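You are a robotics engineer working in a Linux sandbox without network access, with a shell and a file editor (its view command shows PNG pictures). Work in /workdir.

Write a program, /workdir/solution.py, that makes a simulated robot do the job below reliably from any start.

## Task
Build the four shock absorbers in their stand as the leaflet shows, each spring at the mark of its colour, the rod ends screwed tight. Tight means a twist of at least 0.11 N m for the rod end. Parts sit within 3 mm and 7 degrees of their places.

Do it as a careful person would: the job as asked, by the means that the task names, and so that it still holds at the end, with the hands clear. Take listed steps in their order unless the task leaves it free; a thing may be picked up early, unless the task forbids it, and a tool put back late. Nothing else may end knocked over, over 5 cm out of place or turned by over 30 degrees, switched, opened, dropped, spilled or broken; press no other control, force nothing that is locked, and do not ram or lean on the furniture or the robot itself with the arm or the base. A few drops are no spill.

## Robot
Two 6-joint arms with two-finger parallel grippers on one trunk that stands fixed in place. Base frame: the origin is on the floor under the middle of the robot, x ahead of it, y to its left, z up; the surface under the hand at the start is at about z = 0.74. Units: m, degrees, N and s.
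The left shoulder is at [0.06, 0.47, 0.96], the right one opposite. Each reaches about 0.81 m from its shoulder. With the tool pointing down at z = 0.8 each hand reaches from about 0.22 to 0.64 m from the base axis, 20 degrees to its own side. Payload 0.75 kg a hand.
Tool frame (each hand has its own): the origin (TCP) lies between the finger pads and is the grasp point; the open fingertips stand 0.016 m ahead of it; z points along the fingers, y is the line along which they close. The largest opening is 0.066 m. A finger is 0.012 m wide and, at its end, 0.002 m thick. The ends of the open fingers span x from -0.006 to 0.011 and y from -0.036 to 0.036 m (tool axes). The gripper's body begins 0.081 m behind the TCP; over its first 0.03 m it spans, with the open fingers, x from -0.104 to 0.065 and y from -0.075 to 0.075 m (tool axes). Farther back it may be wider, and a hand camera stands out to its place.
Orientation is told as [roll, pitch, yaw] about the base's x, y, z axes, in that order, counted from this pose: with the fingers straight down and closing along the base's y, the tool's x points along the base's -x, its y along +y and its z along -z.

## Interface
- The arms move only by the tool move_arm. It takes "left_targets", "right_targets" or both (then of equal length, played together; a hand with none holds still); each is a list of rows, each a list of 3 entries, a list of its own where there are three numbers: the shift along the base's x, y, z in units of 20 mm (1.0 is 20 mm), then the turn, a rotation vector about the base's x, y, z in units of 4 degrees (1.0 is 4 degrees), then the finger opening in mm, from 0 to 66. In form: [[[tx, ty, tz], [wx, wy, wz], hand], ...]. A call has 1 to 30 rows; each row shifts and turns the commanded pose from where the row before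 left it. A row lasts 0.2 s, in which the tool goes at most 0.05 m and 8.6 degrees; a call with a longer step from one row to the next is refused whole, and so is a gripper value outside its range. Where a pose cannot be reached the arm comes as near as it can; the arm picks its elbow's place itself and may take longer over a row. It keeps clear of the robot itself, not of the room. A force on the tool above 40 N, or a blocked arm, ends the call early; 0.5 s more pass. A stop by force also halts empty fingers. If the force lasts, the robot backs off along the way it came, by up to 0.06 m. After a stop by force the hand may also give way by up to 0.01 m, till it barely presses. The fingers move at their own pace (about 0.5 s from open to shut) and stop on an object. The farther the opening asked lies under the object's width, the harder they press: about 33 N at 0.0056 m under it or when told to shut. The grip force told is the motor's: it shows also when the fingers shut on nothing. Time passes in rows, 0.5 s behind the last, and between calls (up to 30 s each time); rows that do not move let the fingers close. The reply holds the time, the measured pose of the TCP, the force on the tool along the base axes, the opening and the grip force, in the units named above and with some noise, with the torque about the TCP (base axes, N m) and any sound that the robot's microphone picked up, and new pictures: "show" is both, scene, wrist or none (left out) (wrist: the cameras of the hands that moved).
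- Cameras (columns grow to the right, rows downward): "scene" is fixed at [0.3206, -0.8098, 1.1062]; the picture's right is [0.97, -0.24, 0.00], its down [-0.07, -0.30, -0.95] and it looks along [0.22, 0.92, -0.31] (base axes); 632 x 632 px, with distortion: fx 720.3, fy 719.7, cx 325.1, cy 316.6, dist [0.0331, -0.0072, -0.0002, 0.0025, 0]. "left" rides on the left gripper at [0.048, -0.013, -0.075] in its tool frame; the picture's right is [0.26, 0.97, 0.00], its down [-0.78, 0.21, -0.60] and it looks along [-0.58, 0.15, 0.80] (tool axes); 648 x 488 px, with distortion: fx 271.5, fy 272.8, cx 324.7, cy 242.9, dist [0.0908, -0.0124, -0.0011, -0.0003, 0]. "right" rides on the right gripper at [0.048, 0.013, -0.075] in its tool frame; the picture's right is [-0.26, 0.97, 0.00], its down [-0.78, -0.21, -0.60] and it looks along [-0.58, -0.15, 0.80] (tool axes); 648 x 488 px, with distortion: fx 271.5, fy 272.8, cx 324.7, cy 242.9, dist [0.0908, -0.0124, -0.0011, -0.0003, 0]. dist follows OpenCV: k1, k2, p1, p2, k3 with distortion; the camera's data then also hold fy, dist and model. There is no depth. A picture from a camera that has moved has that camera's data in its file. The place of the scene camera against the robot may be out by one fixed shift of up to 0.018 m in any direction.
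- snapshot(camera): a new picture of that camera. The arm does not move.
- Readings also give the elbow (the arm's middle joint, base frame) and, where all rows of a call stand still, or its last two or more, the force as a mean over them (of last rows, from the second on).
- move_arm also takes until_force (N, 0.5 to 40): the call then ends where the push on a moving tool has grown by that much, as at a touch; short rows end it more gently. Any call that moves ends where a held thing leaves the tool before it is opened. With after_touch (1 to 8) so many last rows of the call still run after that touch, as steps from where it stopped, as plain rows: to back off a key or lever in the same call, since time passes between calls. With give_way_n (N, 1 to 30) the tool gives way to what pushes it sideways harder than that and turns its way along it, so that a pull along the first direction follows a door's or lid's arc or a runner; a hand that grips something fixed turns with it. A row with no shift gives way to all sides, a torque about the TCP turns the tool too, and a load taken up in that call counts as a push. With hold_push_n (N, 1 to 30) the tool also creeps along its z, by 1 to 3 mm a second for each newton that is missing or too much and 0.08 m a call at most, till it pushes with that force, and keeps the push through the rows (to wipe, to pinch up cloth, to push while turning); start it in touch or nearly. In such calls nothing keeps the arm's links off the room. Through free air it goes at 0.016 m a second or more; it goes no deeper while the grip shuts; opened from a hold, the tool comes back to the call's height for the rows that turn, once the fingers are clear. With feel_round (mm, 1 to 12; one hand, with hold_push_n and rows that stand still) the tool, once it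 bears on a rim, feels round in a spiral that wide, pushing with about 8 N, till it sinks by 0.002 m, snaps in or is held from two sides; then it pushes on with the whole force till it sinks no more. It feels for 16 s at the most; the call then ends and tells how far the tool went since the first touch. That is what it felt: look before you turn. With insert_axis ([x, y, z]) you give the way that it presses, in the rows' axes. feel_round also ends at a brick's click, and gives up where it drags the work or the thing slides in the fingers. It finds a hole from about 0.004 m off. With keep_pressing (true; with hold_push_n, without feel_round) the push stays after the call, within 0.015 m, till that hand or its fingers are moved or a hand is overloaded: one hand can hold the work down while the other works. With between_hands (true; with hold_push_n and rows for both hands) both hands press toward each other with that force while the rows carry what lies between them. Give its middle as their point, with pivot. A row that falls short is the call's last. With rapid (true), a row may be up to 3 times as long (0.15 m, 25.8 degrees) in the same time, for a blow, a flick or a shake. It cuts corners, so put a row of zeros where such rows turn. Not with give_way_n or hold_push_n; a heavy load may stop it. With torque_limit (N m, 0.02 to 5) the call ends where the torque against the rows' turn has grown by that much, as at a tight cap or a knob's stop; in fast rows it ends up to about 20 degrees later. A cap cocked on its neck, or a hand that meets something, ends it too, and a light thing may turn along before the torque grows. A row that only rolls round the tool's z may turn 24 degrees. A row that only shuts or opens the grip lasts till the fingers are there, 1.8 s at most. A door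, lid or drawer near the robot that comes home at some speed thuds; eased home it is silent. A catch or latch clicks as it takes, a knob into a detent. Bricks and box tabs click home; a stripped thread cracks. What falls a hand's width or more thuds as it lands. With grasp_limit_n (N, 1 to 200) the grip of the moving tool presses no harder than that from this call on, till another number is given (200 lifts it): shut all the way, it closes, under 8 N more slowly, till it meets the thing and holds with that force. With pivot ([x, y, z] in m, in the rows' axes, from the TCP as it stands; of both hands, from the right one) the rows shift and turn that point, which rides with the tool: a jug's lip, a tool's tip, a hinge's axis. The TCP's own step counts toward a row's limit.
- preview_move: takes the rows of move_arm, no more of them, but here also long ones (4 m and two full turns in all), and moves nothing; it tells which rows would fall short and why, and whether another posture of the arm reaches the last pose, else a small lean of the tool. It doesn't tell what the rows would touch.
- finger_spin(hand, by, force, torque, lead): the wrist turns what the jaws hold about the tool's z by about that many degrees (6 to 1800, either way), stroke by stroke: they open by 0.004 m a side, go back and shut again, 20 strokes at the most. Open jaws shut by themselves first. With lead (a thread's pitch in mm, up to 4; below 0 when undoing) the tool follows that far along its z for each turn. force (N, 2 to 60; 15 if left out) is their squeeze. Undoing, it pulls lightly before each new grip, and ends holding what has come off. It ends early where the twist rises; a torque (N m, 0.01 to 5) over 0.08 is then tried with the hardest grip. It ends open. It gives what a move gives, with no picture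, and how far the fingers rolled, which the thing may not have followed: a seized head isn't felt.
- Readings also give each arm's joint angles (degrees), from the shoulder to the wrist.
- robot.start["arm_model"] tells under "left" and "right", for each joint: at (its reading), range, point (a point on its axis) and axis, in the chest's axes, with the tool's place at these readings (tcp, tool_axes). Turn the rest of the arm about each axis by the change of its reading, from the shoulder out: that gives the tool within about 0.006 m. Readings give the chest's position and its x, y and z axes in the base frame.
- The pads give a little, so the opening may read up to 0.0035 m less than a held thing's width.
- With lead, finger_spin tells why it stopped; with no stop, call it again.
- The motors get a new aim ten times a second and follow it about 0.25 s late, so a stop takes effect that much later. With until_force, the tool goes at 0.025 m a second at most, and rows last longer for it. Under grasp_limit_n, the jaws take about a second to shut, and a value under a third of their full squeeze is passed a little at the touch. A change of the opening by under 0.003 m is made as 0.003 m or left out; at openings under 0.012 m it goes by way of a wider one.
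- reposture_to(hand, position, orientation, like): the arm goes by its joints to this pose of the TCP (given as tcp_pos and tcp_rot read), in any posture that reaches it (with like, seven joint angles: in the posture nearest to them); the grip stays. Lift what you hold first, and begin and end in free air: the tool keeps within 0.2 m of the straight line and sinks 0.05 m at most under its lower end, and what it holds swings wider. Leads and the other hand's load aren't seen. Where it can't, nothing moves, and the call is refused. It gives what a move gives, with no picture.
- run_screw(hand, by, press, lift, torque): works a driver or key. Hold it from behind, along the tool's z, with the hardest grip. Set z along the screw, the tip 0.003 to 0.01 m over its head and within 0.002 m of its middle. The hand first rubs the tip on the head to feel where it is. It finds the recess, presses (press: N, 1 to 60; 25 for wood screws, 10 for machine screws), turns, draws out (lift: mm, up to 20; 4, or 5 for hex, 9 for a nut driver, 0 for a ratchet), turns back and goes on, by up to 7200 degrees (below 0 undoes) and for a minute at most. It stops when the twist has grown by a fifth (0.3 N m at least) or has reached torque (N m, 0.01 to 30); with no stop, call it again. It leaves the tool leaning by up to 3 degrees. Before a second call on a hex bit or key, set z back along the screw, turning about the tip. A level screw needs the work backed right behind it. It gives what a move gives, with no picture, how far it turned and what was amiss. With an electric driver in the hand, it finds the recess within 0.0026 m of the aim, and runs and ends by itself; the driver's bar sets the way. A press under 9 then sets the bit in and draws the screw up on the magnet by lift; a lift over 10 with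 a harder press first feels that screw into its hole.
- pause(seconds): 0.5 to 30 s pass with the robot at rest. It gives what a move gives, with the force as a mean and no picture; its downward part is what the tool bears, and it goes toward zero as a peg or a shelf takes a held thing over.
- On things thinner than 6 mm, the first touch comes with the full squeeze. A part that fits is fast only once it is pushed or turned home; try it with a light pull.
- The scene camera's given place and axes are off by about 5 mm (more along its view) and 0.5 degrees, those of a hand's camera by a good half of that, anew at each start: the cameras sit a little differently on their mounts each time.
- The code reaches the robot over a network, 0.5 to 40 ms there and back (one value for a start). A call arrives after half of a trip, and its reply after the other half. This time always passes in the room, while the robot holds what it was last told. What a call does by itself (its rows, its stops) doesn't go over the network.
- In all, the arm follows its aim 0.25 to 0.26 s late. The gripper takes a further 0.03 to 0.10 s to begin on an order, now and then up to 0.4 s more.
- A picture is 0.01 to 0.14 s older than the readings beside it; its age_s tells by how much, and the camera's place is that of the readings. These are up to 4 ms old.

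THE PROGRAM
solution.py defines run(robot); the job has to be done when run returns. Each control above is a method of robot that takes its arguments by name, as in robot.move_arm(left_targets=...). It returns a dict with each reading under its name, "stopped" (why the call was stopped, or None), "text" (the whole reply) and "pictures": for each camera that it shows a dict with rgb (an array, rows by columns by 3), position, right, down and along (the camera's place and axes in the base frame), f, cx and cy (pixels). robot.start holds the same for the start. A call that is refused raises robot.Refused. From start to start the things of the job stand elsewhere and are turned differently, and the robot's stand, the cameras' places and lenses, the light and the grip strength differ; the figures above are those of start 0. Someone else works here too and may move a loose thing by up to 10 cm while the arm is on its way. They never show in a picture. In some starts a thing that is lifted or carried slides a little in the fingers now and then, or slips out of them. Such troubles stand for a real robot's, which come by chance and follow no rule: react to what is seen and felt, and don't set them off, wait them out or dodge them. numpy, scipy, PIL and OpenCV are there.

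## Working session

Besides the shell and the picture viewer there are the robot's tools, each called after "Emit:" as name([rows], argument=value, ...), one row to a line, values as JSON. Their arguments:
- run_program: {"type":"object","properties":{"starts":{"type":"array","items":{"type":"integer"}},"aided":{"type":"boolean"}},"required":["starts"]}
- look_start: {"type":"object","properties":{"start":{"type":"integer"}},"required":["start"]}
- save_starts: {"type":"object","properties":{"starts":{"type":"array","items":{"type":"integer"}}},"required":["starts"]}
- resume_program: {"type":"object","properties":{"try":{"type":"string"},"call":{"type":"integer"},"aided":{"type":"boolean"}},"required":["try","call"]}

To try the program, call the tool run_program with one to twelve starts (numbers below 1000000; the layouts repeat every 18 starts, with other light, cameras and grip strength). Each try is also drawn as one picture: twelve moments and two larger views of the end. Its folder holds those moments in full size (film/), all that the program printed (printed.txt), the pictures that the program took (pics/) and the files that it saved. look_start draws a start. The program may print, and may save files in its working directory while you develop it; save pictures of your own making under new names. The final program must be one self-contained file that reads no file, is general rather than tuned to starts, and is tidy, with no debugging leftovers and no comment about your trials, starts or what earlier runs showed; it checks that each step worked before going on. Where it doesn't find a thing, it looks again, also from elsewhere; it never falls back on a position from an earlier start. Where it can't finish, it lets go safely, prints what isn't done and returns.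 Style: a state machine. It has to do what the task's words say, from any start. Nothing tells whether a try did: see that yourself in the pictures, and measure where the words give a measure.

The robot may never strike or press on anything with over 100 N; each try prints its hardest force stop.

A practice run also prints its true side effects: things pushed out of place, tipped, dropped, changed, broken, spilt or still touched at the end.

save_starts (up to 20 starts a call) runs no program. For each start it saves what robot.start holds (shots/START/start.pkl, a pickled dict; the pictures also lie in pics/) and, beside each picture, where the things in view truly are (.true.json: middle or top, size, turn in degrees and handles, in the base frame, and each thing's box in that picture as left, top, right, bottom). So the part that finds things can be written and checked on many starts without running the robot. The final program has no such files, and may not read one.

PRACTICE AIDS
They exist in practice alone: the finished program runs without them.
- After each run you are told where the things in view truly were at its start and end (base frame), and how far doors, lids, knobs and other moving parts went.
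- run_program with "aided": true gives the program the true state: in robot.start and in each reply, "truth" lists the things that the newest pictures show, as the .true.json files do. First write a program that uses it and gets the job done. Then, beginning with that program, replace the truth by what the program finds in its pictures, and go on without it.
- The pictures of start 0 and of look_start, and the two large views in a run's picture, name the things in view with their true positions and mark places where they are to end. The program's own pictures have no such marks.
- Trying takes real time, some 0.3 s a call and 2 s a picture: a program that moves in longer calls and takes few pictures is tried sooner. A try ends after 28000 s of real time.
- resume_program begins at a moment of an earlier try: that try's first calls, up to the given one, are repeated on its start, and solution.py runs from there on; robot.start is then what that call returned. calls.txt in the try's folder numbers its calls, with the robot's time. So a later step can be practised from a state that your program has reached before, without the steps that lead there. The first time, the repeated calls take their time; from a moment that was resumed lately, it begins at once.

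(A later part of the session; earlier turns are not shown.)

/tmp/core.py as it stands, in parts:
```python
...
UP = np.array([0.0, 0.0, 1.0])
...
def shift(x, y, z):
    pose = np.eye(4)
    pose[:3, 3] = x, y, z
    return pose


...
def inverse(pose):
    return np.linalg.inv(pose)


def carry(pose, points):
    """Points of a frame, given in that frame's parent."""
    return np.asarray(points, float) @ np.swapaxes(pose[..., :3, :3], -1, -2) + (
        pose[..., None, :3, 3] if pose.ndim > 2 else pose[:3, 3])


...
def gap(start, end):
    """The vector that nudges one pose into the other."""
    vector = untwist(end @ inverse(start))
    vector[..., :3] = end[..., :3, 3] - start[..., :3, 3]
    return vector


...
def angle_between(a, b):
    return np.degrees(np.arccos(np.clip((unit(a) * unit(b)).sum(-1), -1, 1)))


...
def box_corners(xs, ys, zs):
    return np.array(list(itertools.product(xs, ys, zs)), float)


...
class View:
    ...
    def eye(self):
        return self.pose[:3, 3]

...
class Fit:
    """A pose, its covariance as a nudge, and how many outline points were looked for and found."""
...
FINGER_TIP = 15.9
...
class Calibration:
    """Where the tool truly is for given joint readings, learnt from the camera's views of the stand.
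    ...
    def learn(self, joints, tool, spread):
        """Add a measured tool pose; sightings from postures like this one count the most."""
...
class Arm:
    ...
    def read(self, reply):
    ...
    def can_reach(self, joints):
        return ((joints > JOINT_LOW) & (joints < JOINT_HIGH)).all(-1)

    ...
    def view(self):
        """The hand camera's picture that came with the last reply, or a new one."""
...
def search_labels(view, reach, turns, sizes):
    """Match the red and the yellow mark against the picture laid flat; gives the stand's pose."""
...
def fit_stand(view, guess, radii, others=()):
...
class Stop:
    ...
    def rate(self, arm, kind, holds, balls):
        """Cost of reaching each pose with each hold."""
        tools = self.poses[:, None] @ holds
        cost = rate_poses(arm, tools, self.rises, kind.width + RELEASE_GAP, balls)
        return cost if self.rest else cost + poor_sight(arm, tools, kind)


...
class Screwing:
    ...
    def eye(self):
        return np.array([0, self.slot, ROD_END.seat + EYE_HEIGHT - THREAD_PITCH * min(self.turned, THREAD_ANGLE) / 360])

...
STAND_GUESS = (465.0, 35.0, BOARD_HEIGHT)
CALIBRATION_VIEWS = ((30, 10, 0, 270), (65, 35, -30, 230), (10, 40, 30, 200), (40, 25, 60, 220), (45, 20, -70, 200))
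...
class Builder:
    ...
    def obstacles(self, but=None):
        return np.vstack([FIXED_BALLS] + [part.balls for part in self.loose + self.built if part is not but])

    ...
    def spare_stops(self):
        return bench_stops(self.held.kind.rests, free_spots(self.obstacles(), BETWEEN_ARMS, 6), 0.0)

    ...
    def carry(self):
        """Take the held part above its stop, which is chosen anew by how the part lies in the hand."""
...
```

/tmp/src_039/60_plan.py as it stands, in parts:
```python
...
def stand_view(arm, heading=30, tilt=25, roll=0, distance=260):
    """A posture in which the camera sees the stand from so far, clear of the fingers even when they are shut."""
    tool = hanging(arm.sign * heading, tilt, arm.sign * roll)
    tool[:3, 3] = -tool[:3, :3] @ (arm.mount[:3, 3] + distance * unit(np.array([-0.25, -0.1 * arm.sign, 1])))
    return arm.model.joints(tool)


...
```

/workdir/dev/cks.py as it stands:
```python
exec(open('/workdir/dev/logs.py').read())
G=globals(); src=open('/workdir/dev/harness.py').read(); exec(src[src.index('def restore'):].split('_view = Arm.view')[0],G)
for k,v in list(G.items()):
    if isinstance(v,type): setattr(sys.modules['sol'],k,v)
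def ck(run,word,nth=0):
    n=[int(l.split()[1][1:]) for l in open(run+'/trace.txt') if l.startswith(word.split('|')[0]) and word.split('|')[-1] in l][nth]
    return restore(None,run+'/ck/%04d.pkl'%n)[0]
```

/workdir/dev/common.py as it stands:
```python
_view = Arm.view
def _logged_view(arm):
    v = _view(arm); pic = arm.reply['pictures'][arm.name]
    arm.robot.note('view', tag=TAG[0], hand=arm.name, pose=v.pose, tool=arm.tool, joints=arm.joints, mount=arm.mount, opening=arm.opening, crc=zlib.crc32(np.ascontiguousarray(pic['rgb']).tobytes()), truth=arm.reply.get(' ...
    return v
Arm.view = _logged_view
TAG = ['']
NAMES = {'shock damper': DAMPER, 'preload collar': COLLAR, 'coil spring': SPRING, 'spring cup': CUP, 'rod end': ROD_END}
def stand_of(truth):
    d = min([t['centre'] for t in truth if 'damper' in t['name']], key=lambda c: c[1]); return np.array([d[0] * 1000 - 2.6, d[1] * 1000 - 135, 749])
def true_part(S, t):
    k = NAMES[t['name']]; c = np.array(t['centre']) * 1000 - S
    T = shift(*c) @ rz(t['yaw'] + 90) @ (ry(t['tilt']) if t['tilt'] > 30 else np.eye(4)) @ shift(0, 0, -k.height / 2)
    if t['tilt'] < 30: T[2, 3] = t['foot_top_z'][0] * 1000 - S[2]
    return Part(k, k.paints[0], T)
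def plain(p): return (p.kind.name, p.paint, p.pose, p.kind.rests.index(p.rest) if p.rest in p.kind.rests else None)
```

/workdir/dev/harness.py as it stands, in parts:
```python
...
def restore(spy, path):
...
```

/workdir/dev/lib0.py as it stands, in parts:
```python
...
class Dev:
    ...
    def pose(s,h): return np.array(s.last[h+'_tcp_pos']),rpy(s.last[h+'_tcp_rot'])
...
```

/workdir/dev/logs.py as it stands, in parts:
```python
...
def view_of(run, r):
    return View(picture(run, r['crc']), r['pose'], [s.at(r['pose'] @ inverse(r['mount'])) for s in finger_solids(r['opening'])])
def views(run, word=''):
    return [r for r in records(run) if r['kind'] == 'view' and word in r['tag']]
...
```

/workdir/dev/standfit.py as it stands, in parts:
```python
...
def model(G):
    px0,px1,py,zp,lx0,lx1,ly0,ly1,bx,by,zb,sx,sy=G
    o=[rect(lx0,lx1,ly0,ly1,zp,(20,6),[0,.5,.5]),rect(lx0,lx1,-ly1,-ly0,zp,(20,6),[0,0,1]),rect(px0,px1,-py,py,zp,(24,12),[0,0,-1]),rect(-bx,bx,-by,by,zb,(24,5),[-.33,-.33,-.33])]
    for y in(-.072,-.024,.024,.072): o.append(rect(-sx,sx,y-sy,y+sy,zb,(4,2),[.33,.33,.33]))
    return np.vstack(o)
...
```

View /tmp/a.png

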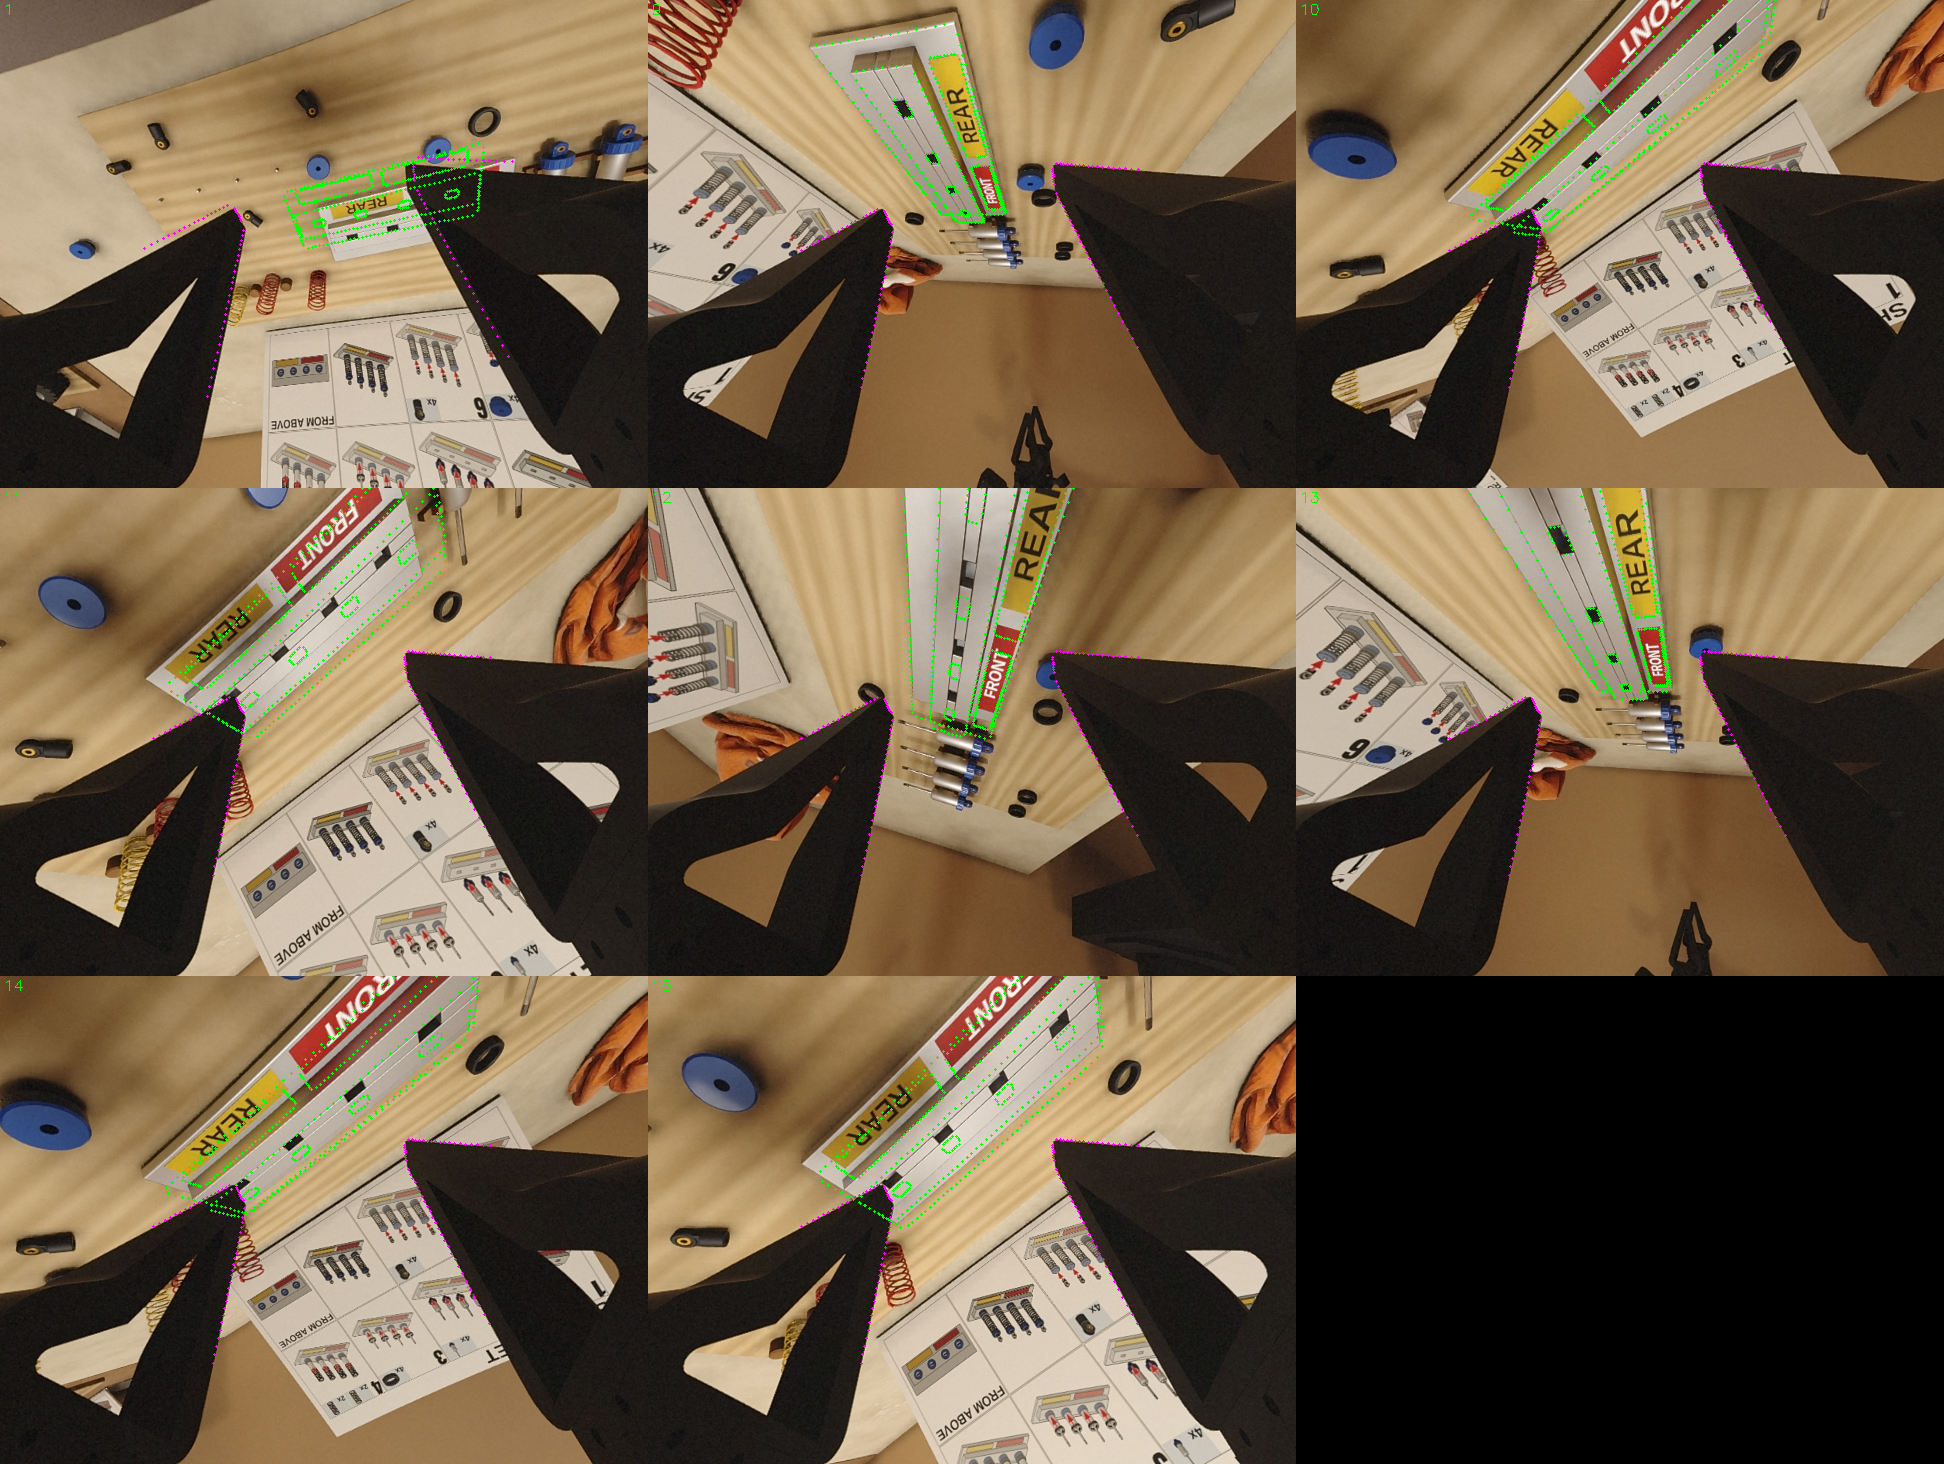

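```bash
cd /workdir; export OMP_NUM_THREADS=1 OPENBLAS_NUM_THREADS=1; cat dev/core_loader.py; cat > /tmp/k2.py <<'E'
exec(open('/workdir/dev/logs.py').read())
import time
class A: pass
RAD=(10, 8, 6, 4, 2.5, 2)
for run in sorted(glob.glob('/workdir/runs/03[89]_*')):
    V=views(run,'CALIBRATE')
    for h in ('left','right'):
        arm=A(); arm.sign=1 if h=='right' else -1; arm.model=Calibration(arm.sign, shift(*-np.array(STAND_GUESS)))
        o=[]
        for k,r in enumerate([r for r in V if r['hand']==h][1:]):
            arm.joints=r['joints']; arm.mount=r['mount']; tool=arm.model.tool(arm.joints)
            r=dict(r,pose=tool@arm.mount); view=view_of(run,r)
            gs=[Fit(np.eye(4), [8, 8, 8, 3, 3, 3]),Fit(search_labels(view, 110, np.arange(-9, 10, 3), (0.88, 1.0, 1.13)), [8, 8, 20, 6, 6, 3])]
            fits=[fit_stand(view,g,RAD) for g in gs]
            f=max(fits,key=Fit.merit)
            o.append('%.2f/%d %.2f/%d |'%(fits[0].share,fits[0].sought,fits[1].share,fits[1].sought))
            tool=inverse(f.pose)@view.pose@inverse(arm.mount)
            lever = np.eye(6); lever[:3, 3:] = np.radians(np.cross(np.eye(3), tool[:3, 3])).T
            if f.share>0.55: arm.model.learn(arm.joints, tool, 4 * lever @ f.spread @ lever.T)
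        print(run[-8:],h[0],*o,flush=True)
E
time python /tmp/k2.py
```

```text
import glob as _g
exec(compile(''.join(open(f).read() for f in sorted(_g.glob('/workdir/src/[0-9]*.py'))), '/tmp/core.py', 'exec'))
open('/tmp/core.py', 'w').write(''.join(open(f).read() for f in sorted(_g.glob('/workdir/src/[0-9]*.py'))))
np.set_printoptions(precision=2, suppress=True, linewidth=200)
import types as _t, sys as _s
_m = _t.ModuleType('sol'); _m.__dict__.update({k: v for k, v in globals().items() if isinstance(v, type)}); _s.modules['sol'] = _m
8_start0 l 0.33/402 0.93/381 | 0.95/367 0.94/367 | 0.81/346 0.82/346 | 0.95/356 0.94/356 | 0.98/327 0.98/327 |
8_start0 r 0.29/406 0.95/416 | 0.99/365 0.99/365 | 0.82/341 0.39/299 | 0.99/357 0.99/357 | 0.98/317 0.98/317 |
8_start1 l 0.12/401 0.91/385 | 0.86/367 0.85/367 | 0.74/336 0.75/336 | 0.92/352 0.92/352 | 0.89/323 0.91/323 |
8_start1 r 0.15/401 0.96/415 | 0.98/367 0.98/367 | 0.80/342 0.53/295 | 1.00/358 1.00/358 | 0.99/323 0.98/327 |
_start10 l 0.28/416 1.00/359 | 0.97/367 0.97/367 | 0.84/338 0.85/338 | 1.00/352 1.00/352 | 0.97/323 0.98/323 |
_start10 r 0.34/416 0.98/400 | 0.97/365 0.97/365 | 0.81/332 0.42/298 | 0.98/347 0.98/347 | 0.97/320 0.97/323 |
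_start11 l 0.34/403 0.96/381 | 0.89/367 0.89/367 | 0.79/342 0.77/342 | 0.93/354 0.93/354 | 0.93/323 0.93/323 |
_start11 r 0.19/403 0.98/367 | 0.98/365 0.99/365 | 0.90/349 0.47/310 | 1.00/359 1.00/359 | 0.99/324 0.99/324 |
_start13 l 0.26/396 0.99/383 | 0.92/367 0.92/367 | 0.83/347 0.82/347 | 0.99/357 0.99/357 | 0.98/324 0.98/324 |
_start13 r 0.26/406 0.98/372 | 0.98/364 0.98/364 | 0.82/340 0.51/288 | 0.98/356 0.98/356 | 0.98/319 0.90/324 |
_start14 l 0.23/405 0.95/371 | 0.93/371 0.93/371 | 0.80/344 0.80/344 | 0.98/357 0.98/357 | 0.98/324 0.98/324 |
_start14 r 0.49/399 0.96/416 | 0.99/367 0.99/367 | 0.84/329 0.43/288 | 0.98/348 0.98/348 | 0.98/321 0.99/321 |
_start16 l 0.34/400 0.95/416 | 0.96/365 0.96/365 | 0.82/337 0.82/337 | 0.97/353 0.97/353 | 0.98/324 0.98/324 |
_start16 r 0.34/397 0.97/357 | 0.98/367 0.98/367 | 0.81/339 0.42/300 | 0.97/353 0.97/353 | 0.98/323 0.98/323 |
8_start2 l 0.35/401 0.96/385 | 0.86/371 0.86/371 | 0.80/342 0.80/342 | 0.93/355 0.92/355 | 0.94/324 0.93/324 |
8_start2 r 0.17/387 0.95/368 | 0.89/367 0.89/367 | 0.77/337 0.55/288 | 0.93/353 0.93/353 | 0.94/322 0.94/322 |
8_start3 l 0.33/401 0.98/366 | 0.97/367 0.96/367 | 0.74/348 0.75/348 | 0.97/360 0.97/360 | 0.98/323 0.98/323 |
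8_start3 r 0.34/405 0.99/393 | 0.99/366 0.99/366 | 0.85/344 0.42/302 | 1.00/356 1.00/356 | 0.99/323 0.99/323 |
8_start4 l 0.19/410 0.97/395 | 0.95/367 0.96/367 | 0.81/342 0.81/342 | 0.99/359 0.99/359 | 0.97/322 0.97/323 |
8_start4 r 0.31/402 0.95/416 | 0.98/373 0.98/373 | 0.81/348 0.39/306 | 0.97/359 0.97/359 | 0.99/324 0.99/324 |
8_start5 l 0.31/412 0.96/388 | 0.98/367 0.98/367 | 0.81/336 0.81/336 | 0.99/357 0.99/357 | 0.99/324 0.99/324 |
8_start5 r 0.19/408 0.97/416 | 0.99/363 0.99/363 | 0.87/337 0.42/295 | 1.00/350 1.00/350 | 0.99/320 0.99/320 |
8_start7 l 0.31/402 0.99/370 | 0.97/370 0.97/370 | 0.85/342 0.85/342 | 1.00/354 1.00/354 | 0.98/323 0.89/329 |
8_start7 r 0.28/404 0.99/370 | 0.99/366 0.99/366 | 0.90/326 0.45/285 | 1.00/344 1.00/344 | 0.98/323 0.98/323 |
start182 l 0.36/402 0.96/388 | 0.92/367 0.91/367 | 0.75/343 0.75/343 | 0.93/356 0.93/356 | 0.97/323 0.94/329 |
start182 r 0.16/400 0.98/374 | 0.97/367 0.97/367 | 0.81/341 0.74/343 | 0.98/355 0.97/355 | 0.98/324 0.98/324 |
start184 l 0.18/409 0.93/398 | 0.88/368 0.89/368 | 0.75/335 0.75/335 | 0.92/354 0.92/354 | 0.94/321 0.93/321 |
start184 r 0.35/364 0.99/323 | 0.30/351 0.44/289 | 0.99/349 0.99/349 | 0.98/317 0.98/317 | 1.00/399 1.00/399 | 0.99/376 0.99/376 |
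start185 l 0.28/405 0.97/388 | 0.97/365 0.97/365 | 0.86/339 0.85/339 | 0.99/354 0.99/354 | 0.99/323 0.99/323 |
start185 r 0.20/388 0.96/338 | 0.30/346 0.86/317 | 0.97/336 0.97/336 | 0.98/329 0.98/329 | 0.98/365 0.98/365 | 0.81/337 0.40/292 | 1.00/347 1.00/347 |
start186 l 0.17/408 0.92/382 | 0.90/367 0.91/367 | 0.81/339 0.80/339 | 0.92/355 0.92/355 | 0.96/323 0.95/323 |
start186 r 0.11/364 0.31/353 | 0.19/349 0.77/358 | 0.99/350 0.99/350 | 0.99/324 0.99/324 | 1.00/399 1.00/399 | 0.98/365 0.98/365 |
start188 l 0.36/411 0.97/388 | 0.98/366 0.98/366 | 0.92/334 0.92/334 | 1.00/350 1.00/350 | 0.98/323 0.98/323 |
start188 r 0.15/386 0.92/318 | 0.24/339 0.82/329 | 0.95/350 0.95/350 | 0.97/317 0.97/317 | 1.00/404 1.00/404 | 0.97/364 0.97/364 |
start189 l 0.19/402 0.95/384 | 0.92/368 0.92/368 | 0.75/344 0.75/344 | 0.94/361 0.93/361 | 0.98/323 0.97/323 |
start189 r 0.20/389 0.98/327 | 0.88/336 0.40/297 | 1.00/361 1.00/361 | 0.98/319 0.98/319 | 0.99/363 0.99/363 |
start191 l 0.35/402 0.96/389 | 0.89/367 0.88/367 | 0.75/346 0.74/346 | 0.92/357 0.92/357 | 0.96/324 0.96/324 |
start191 r 0.39/374 0.88/316 | 0.79/343 0.41/301 | 0.92/354 0.93/354 | 0.95/323 0.95/323 | 0.98/402 0.98/402 |
start192 l 0.29/399 0.98/394 | 0.98/369 0.98/369 | 0.86/333 0.86/333 | 0.99/350 0.99/350 | 0.97/323 0.97/323 |
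start192 r 0.26/359 0.92/407 | 0.80/328 0.40/290 | 0.97/351 0.97/351 | 0.98/325 0.88/336 | 0.97/367 0.97/367 |
start194 l 0.16/416 0.97/380 | 0.98/364 0.98/364 | 0.85/341 0.84/341 | 0.98/352 0.98/352 | 1.00/317 1.00/317 |
start194 r 0.17/387 0.95/318 | 0.24/348 0.88/325 | 0.98/345 0.98/345 | 0.99/319 0.99/320 | 1.00/404 1.00/404 | 0.98/364 0.98/364 |
start195 l 0.26/387 1.00/385 | 0.98/366 0.98/366 | 0.90/336 0.90/336 | 0.99/349 0.99/349 | 0.98/324 0.98/324 |
start195 r 0.16/368 0.99/280 | 0.90/334 0.45/346 | 1.00/358 1.00/358 | 0.99/319 0.81/336 | 1.00/402 1.00/402 |
start196 l 0.31/406 0.98/416 | 0.97/366 0.50/387 | 0.83/343 0.83/343 | 0.99/354 0.99/354 | 0.99/324 0.99/324 |
start196 r 0.39/369 0.97/407 | 0.44/307 0.39/279 | 0.30/373 0.99/358 | 0.97/309 0.97/309 | 0.98/361 0.99/361 | 0.98/326 0.44/335 | 0.98/339 0.98/339 |
start197 l 0.35/408 0.89/396 | 0.86/366 0.85/366 | 0.81/333 0.80/333 | 0.92/350 0.92/349 | 0.94/323 0.93/323 |
start197 r 0.16/363 0.97/318 | 0.25/344 0.87/328 | 0.99/348 0.99/348 | 0.99/320 0.99/320 | 1.00/402 1.00/402 | 0.99/367 0.99/367 |
real	3m8.707s
user	2m21.141s
sys	0m3.202s
```

```bash
cd /workdir; export OMP_NUM_THREADS=1 OPENBLAS_NUM_THREADS=1; cat > /tmp/k3.py <<'E'
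exec(open('/workdir/dev/cks.py').read())
B=restore(None,'/workdir/runs/039_start196/ck/0000.pkl')[0]
for a in B.arms:
    for s in CALIBRATION_VIEWS+((30,16,0,270),(30,20,0,270),(30,14,0,250)):
        q=stand_view(a,*s); print(a.name,s,q.round(),a.can_reach(q))
for run in ('039_start188','039_start189','039_start196','039_start195'):
  n=sorted(glob.glob('/workdir/runs/%s/ck/*'%run))[1]
  B=restore(None,n)[0]
  for a in B.arms:
    print(run,a.name,[int(a.can_reach(stand_view(a,*s))) for s in CALIBRATION_VIEWS+((30,16,0,270),(30,20,0,270))], stand_view(a,30,20,0,270).round())
E
python /tmp/k3.py; diff /tmp/src_038/60_plan.py src/60_plan.py | head -40; ls /tmp | grep src
```

```text
left (30, 10, 0, 270) [51. 36. 63. -4. 72. 22.] True
left (65, 35, -30, 230) [ 38.  22. 107.  39.  24. -89.] True
left (10, 40, 30, 200) [ 63.  34.  94. -54.  40. 122.] True
left (40, 25, 60, 220) [50. 28. 90. -7. 38. 75.] True
left (45, 20, -70, 200) [ 48.  33.  84.  -1.  43. -66.] True
left (30, 16, 0, 270) [53. 28. 77. -7. 60. 26.] True
left (30, 20, 0, 270) [ 54.  24.  86. -10.  52.  29.] True
left (30, 14, 0, 250) [52. 33. 72. -6. 62. 24.] True
right (30, 10, 0, 270) [56. 54. 28. -4. 89. 25.] False
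right (65, 35, -30, 230) [ 45.  29.  95.  27.  25. -71.] True
right (10, 40, 30, 200) [ 67.  44.  73. -46.  48. 114.] True
right (40, 25, 60, 220) [55. 38. 72. -9. 46. 80.] True
right (45, 20, -70, 200) [ 53.  43.  65.  -3.  52. -61.] True
right (30, 16, 0, 270) [57. 41. 55. -8. 70. 29.] True
right (30, 20, 0, 270) [ 59.  36.  66. -11.  61.  32.] True
right (30, 14, 0, 250) [56. 47. 46. -6. 74. 27.] True
039_start188 left [1, 1, 1, 1, 1, 1, 1] [53. 31. 74. -7. 57. 25.]
039_start188 right [1, 1, 1, 1, 1, 1, 1] [53. 34. 69. -6. 61. 29.]
039_start189 left [1, 1, 1, 1, 1, 1, 1] [ 53.  32.  73. -12.  58.  26.]
039_start189 right [0, 1, 1, 1, 1, 1, 1] [54. 35. 66. -9. 63. 28.]
039_start196 left [1, 1, 1, 1, 1, 1, 1] [ 50.  23.  87. -10.  52.  24.]
039_start196 right [0, 1, 1, 1, 1, 0, 1] [ 58.  49.  42. -10.  71.  27.]
039_start195 left [1, 1, 1, 1, 1, 1, 1] [ 59.  25.  85. -12.  52.  34.]
039_start195 right [1, 1, 1, 1, 1, 1, 1] [ 60.  31.  75. -15.  59.  32.]
112a113,119
> def stand_view(arm, heading=30, tilt=25, roll=0, distance=260):
>     """A posture in which the camera sees the stand from so far, clear of the fingers even when they are shut."""
>     tool = hanging(arm.sign * heading, tilt, arm.sign * roll)
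>     tool[:3, 3] = -tool[:3, :3] @ (arm.mount[:3, 3] + distance * unit(np.array([-0.25, -0.1 * arm.sign, 1])))
>     return arm.model.joints(tool)
> 
> 
src_036
src_037
src_038
src_039
```

```bash
cd /workdir; export OMP_NUM_THREADS=1 OPENBLAS_NUM_THREADS=1; grep -n -B12 -A25 "can't be" runs/039_start188/trace.txt | head -90; cat > /tmp/k4.py <<'E'
exec(open('/workdir/dev/cks.py').read())
for p in ('039_start188/ck/0040.pkl','039_start194/ck/0693.pkl'):
    B,st=restore(None,'/workdir/runs/'+p); print(p,st,B.held.kind.name)
    hold=inverse(B.held.pose); print('hold',gap(B.move.hold,hold).round(1))
    for s in B.move.stops+B.spare_stops()[::6]:
        c=s.rate(B.arm,B.held.kind,hold[None],B.obstacles())
        tools=s.poses@hold
        tips=carry(tools,box_corners((-0.7,9.5),(-(B.held.kind.width+9)/2-2,(B.held.kind.width+9)/2+2),[FINGER_TIP]))
        print(s.rest and B.held.kind.rests.index(s.rest), s.poses[0][:3,3].round(), c.min().round(1), np.isfinite(s.onward).sum(), tips[...,2].min().round(2), angle_between(tools[0,:3,2],-UP).round(), np.degrees(np.arcsin(tools[0,2,1])).round(1))
E
python /tmp/k4.py
```

```text
11-  sight [-0.2 -0.1  0.2]
12-  sight [0.2 0.  0.3]
13-SURVEY n14 t50
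14-  found in 15 views (138 seeds): cu[  37 -368]1.03 co[-125   78]1.03 co[-115  231]1.03 co[-115  279]1.02 cu[ -44 -229]1.02 co[78 -9]1.01 sp[  97 -237]0.96 sp[  36 -260]0.95 cu[ 78 -86]0.95 ro[-117 -289]0.94 ro[ -76 -244]0.94 sp[  23 -135]0.92 ro[-133 -200]0.92 cu[-117   31]0.89 ro[-148  -59]0.87 da[-38 136]0.86 sp[  92 -192]0.85 da[-38 183]0.84 da[-39 231]0.83 da[-39 279]0.83
15-CHOOSE n30 t92
16-
17-APPROACH n30 t92 left collar slot -72 cost 1.3 at [78. -9.  5.] t0 pick 33u put 33u -> [-100.  160.    0.]
18-  track [-0.9  1.1  0.3] a0 rest0 true [ 2.1 -1.5 -0.9] t0 y-111.0
19-PICK n31 t108
20-  descend 12.1/11.3 [ 0.2 -0.7  0.5]
21-  held w24.3 share 1.00/55 d[-0.1 -0.1  0.7] pitch 0.1 tilt 0.1  true [ 1.5 -1.5  0.1] t0 y-111.0
22-CARRY n40 t122
23:  SETBACK the held part can't be brought to its place
24-RECOVER n40 t122
25-  sight [-0.1  0.1 -0.1]
26-CARRY n45 t134
27:  SETBACK the held part can't be brought to its place
28-RECOVER n45 t134
29-  sight [ 0.1 -0.   0.1]
30-CARRY n50 t145
31:  SETBACK the held part can't be brought to its place
32-RECOVER n50 t145
33-  sight [-0. -0.  0.]
34-CARRY n55 t155
35:  SETBACK the held part can't be brought to its place
36-RECOVER n55 t155
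37-  sight [ 0. -0.  0.]
38-PUT_BACK n60 t165
39-SURVEY n65 t176
40-  found in 4 views (38 seeds): co[80 -9]1.03 cu[ 77 -86]0.98
41-CHOOSE n70 t192
42-
43-APPROACH n70 t192 left damper slot -72 cost 4.2 at [-38. 183.  17.] t90 pick 27a put 64u
44-  track [ 0.1  0.3 -0.8] a0 rest0 true [-0.3 -0.1  1.2] t90 y-90.0
45-PICK n72 t202
46-  descend 20.0/21.4 1.1/1.4 [-1.6  0.3 -0.3]
47-  held w16.8 share 0.77/208 d[-0.4  0.1  0.7] pitch -0.3 tilt 90.3  true [0.1 0.4 2.1] t91 y-90.0
48-CARRY n82 t217
49-  sight [ 0.4 -0.  -0.5]
50-  held w16.8 share 0.71/205 d[-0.2  0.   0.5] pitch 0.7 tilt 1.1  true [0.1 0.  0.5] t0 y-89.0
51-FIT n83 t223
52-  press 4.3 2.6' 1.7' 1.8' 2.3' 2.7' 0.6' foot [ 0.3 -0.5  9.1]
53-  released true [0.6 0.  0. ] t0 y-89.0
54-CHOOSE n98 t242
55-
56-APPROACH n98 t242 left damper slot -24 cost 2.6 at [-39. 231.  17.] t90 pick 18a put 72u
57-  track [-0.6  0.1 -0.2] a0 rest0 true [0.5 0.1 0.4] t90 y-90.0
58-PICK n99 t248
59-  land 6 [-0.3  0.2 -0.6] trim [0.1 0.2 0.4 0.1 0.3 0.1]
60-  land 6 [-0.4 -0.1 -0.4] trim [0.1 0.1 0.3 0.  0.1 0.1]
039_start188/ck/0040.pkl State.RECOVER collar
hold [-1.5  0.2 -1.3 -0.2  0.1  0. ]
0 [-90. -30.   0.] inf 24 -0.3 33.0 0.0
0 [-90. -80.   0.] inf 24 -0.3 33.0 0.0
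0 [-160.    0.    0.] inf 24 -0.3 33.0 0.0
0 [-80.  60.   0.] inf 24 -0.3 33.0 0.0
0 [-130. -110.    0.] inf 24 -0.3 33.0 0.0
0 [-90. 120.   0.] inf 24 -0.3 33.0 0.0
1 [-94. -30.  12.] inf 24 6.1 57.0 0.0
1 [-94. -80.  12.] inf 24 6.1 57.0 0.0
1 [-164.    0.   12.] inf 24 6.1 57.0 0.0
1 [-84.  60.  12.] inf 24 6.1 57.0 0.0
1 [-134. -110.   12.] inf 24 6.1 57.0 0.0
1 [-94. 120.  12.] inf 24 6.1 57.0 0.0
0 [-90. -30.   0.] inf 24 -0.3 33.0 0.0
1 [-94. -30.  12.] inf 24 6.1 57.0 0.0
039_start194/ck/0693.pkl State.RECOVER rod end
hold [ 2.7 -0.7 -4.   0.4  1.1  1.7]
0 [-100.   20.    0.] inf 24 -0.45 110.0 0.4
0 [-130.  -20.    0.] inf 24 -0.45 110.0 0.4
0 [-150.   30.    0.] inf 24 -0.45 110.0 0.4
0 [-100.   70.    0.] inf 24 -0.45 110.0 0.4
0 [-130.  -70.    0.] inf 24 -0.45 110.0 0.4
0 [-150.   80.    0.] inf 24 -0.45 110.0 0.4
1 [-107.   20.    6.] inf 24 -1.65 13.0 1.7
1 [-137.  -20.    6.] inf 24 -1.65 13.0 1.7
1 [-157.   30.    6.] inf 24 -1.65 13.0 1.7
1 [-107.   70.    6.] inf 24 -1.65 13.0 1.7
1 [-137.  -70.    6.] inf 24 -1.65 13.0 1.7
1 [-157.   80.    6.] inf 24 -1.65 13.0 1.7
2 [-107.   20.    5.] inf 24 -7.64 93.0 86.7
2 [-137.  -20.    5.] inf 24 -7.64 93.0 86.7
2 [-157.   30.    5.] inf 24 -7.64 93.0 86.7
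2 [-107.   70.    5.] inf 24 -7.64 93.0 86.7
2 [-137.  -70.    5.] inf 24 -7.64 93.0 86.7
2 [-157.   80.    5.] inf 24 -7.64 93.0 86.7
0 [-100.   20.    0.] inf 24 -0.45 110.0 0.4
1 [-107.   20.    6.] inf 24 -1.65 13.0 1.7
2 [-107.   20.    5.] inf 24 -7.64 93.0 86.7
```

```bash
cd /workdir; grep -n "SETBACK" runs/039_start194/trace.txt | head -30; awk '/rod end slot/{f=1} f' runs/039_start194/trace.txt | head -90 | cut -c1-170
```

```text
296:  SETBACK the rod end was not where it had been seen
328:  SETBACK the rod end could not be reached
337:  SETBACK the held part can't be brought to its place
341:  SETBACK the held part can't be brought to its place
345:  SETBACK the held part can't be brought to its place
349:  SETBACK the held part can't be brought to its place
359:  SETBACK the rod end could not be reached
368:  SETBACK the held part can't be brought to its place
372:  SETBACK the held part can't be brought to its place
376:  SETBACK the held part can't be brought to its place
380:  SETBACK the held part can't be brought to its place
390:  SETBACK the rod end could not be reached
APPROACH n597 t1147 right rod end slot -72 cost 2.6 at [-146. -343.   -4.] t97 pick 26u put 71a
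  track [-1.   0.2 -0.4] a2 rest1 
PICK n599 t1157
  descend 13.9/13.7 [ 0.5  0.6 -0.3]
  held w11.0 share 0.80/50 d[-1.2  0.   0.1] pitch -0.9 tilt 95.7  
CARRY n607 t1169
  sight [-0.1  0.1 -0.2]
  held w11.0 share 0.76/50 d[-1.2  0.  -0.2] pitch -0.6 tilt 0.3  
FIT n609 t1177
  press 2.2' 2.5' 2.7' 2.6' 0.5' foot [  0.5   1.6 109.2]
  released 
CHOOSE n622 t1193

APPROACH n622 t1193 left rod end slot -24 cost 3.6 at [-119.  -97.    5.] t98 pick 33u put 65a
  track None 
  SETBACK the rod end was not where it had been seen
SURVEY n624 t1204
  found in 4 views (16 seeds): ro[ -69 -165]0.98 ro[-68 -37]0.91
CHOOSE n629 t1225

APPROACH n629 t1225 right rod end slot -24 cost 5.8 at [ -84. -231.    5.] t98 pick 18a put 80u
  track [ 0.2  0.9 -0.2] a2 rest1 
PICK n630 t1232
  descend 12.6/13.3 1.3/0.8 [-1.1 -0.4 -0.5]
  held w9.5 share 1.00/41 d[-3.1  0.2  1.5] pitch 0.6 tilt 99.6  
CARRY n639 t1249
  sight False
  held w9.5 share 0.91/43 d[-3.1  0.2  1.4] pitch 0.6 tilt 97.0  
SET_DOWN n641 t1257
  press 2.6' 2.9' 1.8' 1.0' 0.5' 0.1' foot [-92.1  22.4   6.7]
CHOOSE n653 t1272

APPROACH n653 t1272 left rod end slot -24 cost 2.5 at [-104.   19.    5.] t97 pick 26u put 71a
  track [-0.7 -1.3 -0.2] a2 rest1 
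PICK n656 t1284
  descend 12.6/13.2 [-0.3 -0.9  0.7]
  held w11.0 share 0.84/50 d[-0.9  0.1  0.1] pitch -0.3 tilt 95.0  
CARRY n665 t1298
  sight [0.3 0.1 0.3]
  held w11.0 share 0.85/53 d[-0.7 -0.1 -0.2] pitch -2.5 tilt 1.5  
FIT n667 t1306
  press 2.5' 2.7' 1.1' 2.6' 0.1' 0.1' foot [  1.   -2.  110.5]
  released 
CHOOSE n680 t1322

APPROACH n680 t1322 right rod end slot 24 cost 6.4 at [ -69. -165.    5.] t98 pick 18a put 80u
  track [-0.3 -0.4 -0.2] a2 rest1 
  SETBACK the rod end could not be reached
CHOOSE n683 t1337

APPROACH n683 t1337 right rod end slot 24 cost 8.7 at [ -69. -166.    5.] t99 pick 10u put 12u -> [-130.  -27.    6.]
  track [-0.3  0.2 -0.2] a3 rest1 
PICK n684 t1354
  descend 14.4/13.7 [-2.1 -1.1 -0.8]
  held w9.5 share 0.89/38 d[-2.7  0.5 -1. ] pitch -0.4 tilt 100.7  
CARRY n693 t1368
  SETBACK the held part can't be brought to its place
RECOVER n693 t1368
  sight [ 0.   0.1 -0.1]
CARRY n698 t1379
  SETBACK the held part can't be brought to its place
RECOVER n698 t1379
  sight [0.1 0.  0. ]
CARRY n703 t1390
  SETBACK the held part can't be brought to its place
RECOVER n703 t1390
  sight [ 0.  -0.1 -0. ]
CARRY n708 t1401
  SETBACK the held part can't be brought to its place
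RECOVER n708 t1401
  sight [ 0.  0. -0.]
PUT_BACK n713 t1412
SURVEY n718 t1422
  found in 3 views (12 seeds): ro[ -63 -163]0.97
CHOOSE n721 t1430

APPROACH n721 t1430 right rod end slot 24 cost 5.9 at [ -63. -163.    5.] t97 pick 18a put 79u
  track [ 0.1  0.7 -0.1] a2 rest1 
  SETBACK the rod end could not be reached
CHOOSE n722 t1435

APPROACH n722 t1435 right rod end slot 24 cost 8.6 at [ -63. -162.    5.] t98 pick 18u put 19u -> [-130.  -27.    6.]
  track [-0.6 -0.3 -0. ] a2 rest1 
PICK n723 t1450
  descend 15.1/14.3 [-0.6 -0.2 -0.9]
  held w11.0 share 0.86/42 d[-0.   0.2 -0.3] pitch -1.0 tilt 99.3  
CARRY n736 t1468
  SETBACK the held part can't be brought to its place
RECOVER n736 t1468
  sight [ 0.1  0.1 -0. ]
```

```bash
cd /workdir; grep -n "SETBACK\|SHOWN\|SLID" runs/039_start186/trace.txt | head -30; awk '/cup slot/{f=1} f' runs/039_start186/trace.txt | head -175 | cut -c1-170
```

```text
230:  held w23.9 share 0.86/94 d[-3.3 -0.6  6. ] pitch -0.4 tilt 0.9 SLID true [-0.1  3.8  4.2] t0 y-180.0
238:  held w22.3 share 0.83/69 d[ 2.2  0.3 -3. ] pitch -38.4 tilt 39.5 SLID true [0.1 0.9 1.5] t55 y-67.0
239:  SETBACK the cup would not go on
244:  held w22.3 share 1.00/63 d[-0.5  0.3 -0.2] pitch -9.9 tilt 9.9 SLID true [-1.  -0.1 -0.3] t15 y32.0
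268:  held w22.3 share 0.90/84 d[-2.6 -0.5  5.3] pitch 2.4 tilt 62.4 SLID true [2.3 0.7 5.9] t61 y68.0
294:  held w11.2 share 0.84/25 d[-0.1  0.2  4.1] pitch 0.9 tilt 0.3 SLID 
309:  held w11.2 share 0.96/51 d[-1.3 -0.3  2.4] pitch -5.5 tilt 4.7 SLID 
343:  SHOWN -72.0 4 5
345:  SHOWN -72.0 4 5
346:  SETBACK the rod end does not stay in its seat
430:  STAND SLID [-0.8  0.1] -0.8
APPROACH n443 t897 left cup slot -72 cost 2.5 at [-141.  -95.    7.] t0 pick 40a put 40a
  track [0.2 0.9 0.4] a0 rest0 true [-0.1 -0.5 -0.4] t0 y-60.0
PICK n445 t908
  descend 15.1/13.7 [-1.1 -0.7 -0.8]
  held w22.5 share 1.00/59 d[ 0.3 -0.  -0.1] pitch 0.3 tilt 0.6  true [-0.1 -0.  -0.1] t0 y-60.0
CARRY n454 t922
  sight [-0.1  0.   0. ]
  held w22.5 share 0.98/59 d[ 0.3 -0.1 -0.3] pitch -0.1 tilt 0.3  true [-0.1 -0.5 -0.1] t0 y15.0
FIT n456 t932
  press 4.3 5.8 4.0 6.2 2.2' 2.0' 0.1' 0.4' foot [ 1.2 -0.8 95.1]
  released true [0.6 1.  0. ] t0 y15.0
CHOOSE n472 t953

APPROACH n472 t953 left cup slot -24 cost 2.5 at [ 89. 114.   7.] t0 pick 40a put 40a
  track [1.7 0.8 0.4] a0 rest0 true [ 0.6 -0.9 -0.4] t0 y165.0
PICK n474 t964
  descend 14.1/13.4 [-0.2 -0.7  0.1]
  held w24.1 share 1.00/65 d[ 0.6 -0.1  0.7] pitch 0.3 tilt 0.4  true [ 0.1 -1.2  0.8] t0 y165.0
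CARRY n481 t975
  sight [ 0.   0.1 -0.1]
  held w24.1 share 0.95/64 d[ 0.3 -0.1  1. ] pitch 0.0 tilt 0.1  true [-0.4 -0.4 -0.2] t1 y-120.0
FIT n483 t986
  press 4.8 5.0 4.8 2.1' 2.8' 2.6' 2.8' 1.3' 0.4' foot [-0.1 -0.5 92.7]
  released true [-0.4  0.   0. ] t0 y-120.0
CHOOSE n500 t1008

APPROACH n500 t1008 right cup slot 24 cost 2.7 at [  41. -342.    2.] t61 pick 26u put 35a
  track [ 3.9  3.5 -3.9] a64 rest0 true [ 2.  -2.7  0.4] t0 y-179.0
PICK n502 t1018
  land 7 [-0.8 -0.3 -0.2] trim [0.  0.2 0.3 0.2 0.2 0.2]
  descend 12.0/12.7 0.8/0.7 [ 0.   0.9 -0. ]
  held w23.9 share 0.86/94 d[-3.3 -0.6  6. ] pitch -0.4 tilt 0.9 SLID true [-0.1  3.8  4.2] t0 y-180.0
CARRY n515 t1038
  sight [-0.1  0.   0.2]
  held w23.9 share 0.69/97 d[-0.5 -0.2  1.1] pitch 0.9 tilt 0.4  true [-4.2 -3.   3.7] t1 y-67.0
FIT n516 t1043
  land 7 [0.6 0.1 1.6] trim [0.  0.4 0.7 0.3 0.8 0.1]
  press 7.0 2.6 3.0 2.2' 0.1' foot [  2.    2.9 105.7]
  sight [-0.1 -0.  -0. ]
  held w22.3 share 0.83/69 d[ 2.2  0.3 -3. ] pitch -38.4 tilt 39.5 SLID true [0.1 0.9 1.5] t55 y-67.0
  SETBACK the cup would not go on
RECOVER n530 t1063
  sight [0.2 0.  0.2]
CARRY n535 t1075
  sight False
  held w22.3 share 1.00/63 d[-0.5  0.3 -0.2] pitch -9.9 tilt 9.9 SLID true [-1.  -0.1 -0.3] t15 y32.0
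  sight False
  held w22.3 share 1.00/64 d[ 0.2  0.1 -0.5] pitch -0.5 tilt 0.8  true [-1.  -0.6 -1.4] t5 y30.0
SET_DOWN n537 t1083
  press 2.8' 2.7' 2.1' 0.4' 0.6' 0.2' foot [-100.2    0.5    0.2]
CHOOSE n549 t1098

APPROACH n549 t1098 left cup slot 24 cost 2.5 at [-100.    1.    7.] t0 pick 40a put 40a
  track [-0.5 -0.4  0.4] a0 rest0 true [ 0.3 -0.1 -0.4] t0 y29.0
PICK n552 t1114
  descend 13.1/12.8 [-0.3 -0.3  0.1]
  held w22.7 share 1.00/61 d[-0.8 -0.1 -1. ] pitch 0.1 tilt 0.1  true [ 0.6  0.4 -0.2] t0 y24.0
CARRY n560 t1126
  sight [-0.1 -0.  -0. ]
  held w22.7 share 1.00/60 d[-0.7 -0.  -1. ] pitch -0.0 tilt 0.2  true [-0.1  0.4  0.3] t1 y47.0
FIT n561 t1129
  press 5.5 4.6 4.5 5.4' 2.1' 0.5' 2.0' 0.2' 0.2' foot [ 0.5 -1.2 93.8]
  released true [0.6 1.  0. ] t0 y48.0
CHOOSE n578 t1152

APPROACH n578 t1152 right cup slot 72 cost 3.6 at [ 151. -243.    1.] t63 pick 18a put 81a
  track [-0.3 -0.8 -0.2] a2 rest1 true [1.6 0.6 0.7] t62 y69.0
PICK n581 t1165
  descend 18.8/18.8 [0.4 0.5 1.6]
  held w22.3 share 0.90/84 d[-2.6 -0.5  5.3] pitch 2.4 tilt 62.4 SLID true [2.3 0.7 5.9] t61 y68.0
CARRY n590 t1180
  sight [-0.3 -0.2 -0.2]
  held w22.3 share 0.84/83 d[-0.5 -0.2  0.7] pitch 0.1 tilt 0.6  true [-3.8 -1.7  4.6] t1 y62.0
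FIT n591 t1184
  press 4.7 4.9 0.1 foot [ -0.1   1.5 110.4]
  sight [-0. -0.  0.]
  held w22.3 share 0.84/83 d[-0.5 -0.2  0.8] pitch 0.1 tilt 0.6  true [-4.2 -1.6  4.4] t2 y62.0
  land 8 [-0.7 -0.1  0.4] trim [0.  0.2 0.2 0.1 0.4 0.2]
  press 4.5 4.4 0.5 foot [ -0.3   4.3 110.2]
  sight [-0.   0.1  0.1]
  held w22.3 share 0.83/81 d[ 1.7  0.5 -4.1] pitch -2.8 tilt 2.4  true [-0.4  0.9  1.1] t1 y62.0
  land 7 [-0.5 -0.1 -0.3] trim [0.1 0.4 0.5 0.5 0.1 0.4]
  press 4.8 4.5 5.6 2.5' 2.5' 2.2' 2.4' 1.7' foot [-0.7 -0.8 92.5]
  released true [-0.4  0.   0. ] t0 y62.0
INSPECT n631 t1241
  sight [0.2 0.  0.1]
CHOOSE n632 t1246

APPROACH n632 t1246 right rod end slot -72 cost 1.8 at [ -98. -185.   12.] t1 pick 26a put 26a
  track [ 2.7  2.6 -0. ] a0 rest0 
PICK n633 t1251
  descend 16.4/16.3 [-0.7 -0.1  0.4]
  held w11.2 share 1.00/21 d[-2.5 -0.  -1.9] pitch 1.4 tilt 2.4  
CARRY n640 t1261
  sight [ 0.1  0.1 -0. ]
  held w11.2 share 0.84/25 d[-0.1  0.2  4.1] pitch 0.9 tilt 0.3 SLID 
  sight [0.2 0.1 0. ]
  held w11.2 share 0.70/23 d[-0.4  0.   0.5] pitch -0.5 tilt 0.3  
FIT n642 t1268
  press 1.5' 2.5' 2.5' 2.6' foot [ -0.5   0.6 109. ]
  released 
CHOOSE n653 t1282

APPROACH n653 t1282 right rod end slot -24 cost 2.5 at [  12. -388.   -4.] t96 pick 26u put 70a
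  track [ 2.  -1.5 -0.3] a3 rest1 
PICK n655 t1290
  descend 13.9/13.6 [-0.1 -0.5 -0.5]
  held w11.2 share 0.79/47 d[-0.8  0.   0.7] pitch -0.7 tilt 95.7  
CARRY n664 t1304
  sight [ 0.  -0.2 -0. ]
  held w11.2 share 0.96/51 d[-1.3 -0.3  2.4] pitch -5.5 tilt 4.7 SLID 
FIT n665 t1310
  land 8 [-0.3 -1.5 -0.5] trim [0.  0.3 0.3 0.1 0.3 0.1]
  press 1.3' 3.3' 1.0' 2.9' 0.7' foot [ -0.9   0.4 109.3]
  released 
CHOOSE n682 t1333

APPROACH n682 t1333 right rod end slot 24 cost 3.1 at [ -84. -155.    5.] t96 pick 26u put 70a
  track [-0.3  0.3 -0. ] a3 rest1 
PICK n684 t1342
  descend 13.8/13.7 [-0.5  0.   0.4]
  held w11.2 share 0.70/47 d[ 0.1 -0.1 -0.4] pitch -0.3 tilt 94.7  
CARRY n692 t1354
  sight [0.  0.1 0.1]
  held w11.2 share 0.81/47 d[-0.2 -0.1 -0.3] pitch 0.3 tilt 0.7  
FIT n694 t1363
  land 7 [-0.  -0.6  0. ] trim [0.1 0.2 0.2 0.2 0.2 0.2]
  press 2.2' 2.3' 1.1' 3.2' 0.2' 0.2' foot [  0.4   2.1 109.9]
  released 
CHOOSE n711 t1385

APPROACH n711 t1385 right rod end slot 72 cost 6.0 at [ -77. -240.    5.] t97 pick 26u put 71a
  track [ 3.1  1.3 -0.3] a1 rest1 
PICK n712 t1394
  descend 14.5/13.8 [-0.6  0.  -0.3]
  held w11.2 share 0.84/51 d[-1.  -0.2  0.4] pitch -1.0 tilt 98.6  
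CARRY n719 t1405
  sight [-0.1  0.  -0. ]
  held w11.2 share 0.81/47 d[-1.1 -0.2  0.2] pitch -0.1 tilt 1.0  
FIT n720 t1410
  press 1.3' 2.4' 2.4' 1.0' 2.5' 0.1' foot [  0.2   1.3 109.5]
  released 
INSPECT n734 t1428
  sight [0.2 0.1 0.1]
  SHOWN -72.0 4 5
  sight [ 0.   0.1 -0. ]
  SHOWN -72.0 4 5
  SETBACK the rod end does not stay in its seat
SURVEY n738 t1443
  found in 4 views (5 seeds): ro[ -70 -175]0.86
CHOOSE n743 t1459

APPROACH n743 t1459 right rod end slot -72 cost 2.5 at [ -70. -175.    6.] t87 pick 18u put 69a
  track [-0.6  0.8 -0. ] a1 rest2 
PICK n744 t1463
  descend 13.7/13.8 [-0.8  0.1  0.2]
  held w9.5 share 0.83/30 d[-0.5  0.1  0.3] pitch -0.5 tilt 87.2  
CARRY n752 t1476
  sight False
  held w9.5 share 0.83/30 d[-0.5  0.1  0.2] pitch -0.6 tilt 0.3  
  sight [-0.1 -0.1 -0.1]
  sight False
  held w9.5 share 0.83/30 d[-0.6  0.1  0.2] pitch -0.6 tilt 0.3  
FIT n755 t1494
  land 7 [-0.1  0.2  1. ] trim [0.  0.1 0.2 0.2 0.3 0.3]
  press 3.1' 2.3' 2.5' 3.1' foot [ -0.3   0.3 109. ]
  released 
INSPECT n770 t1513
  sight [0.1 0.  0.1]
CHOOSE n771 t1519
SCREW n771 t1519
  sight [-0.1  0.1  0. ]
  descend 12.9/12.9 [-0.2 -0.2 -0.1]
  posture right [ 42.  44.  55.   7.  71. -90.] tilt 10 14
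  spin 150 [-2.5  0.   0.1] w11.9: 2 w12.1 f16 [ 1.1 -3.3  0.8] true [ 0.6 -1.   1. ] t1 y-93.0
```

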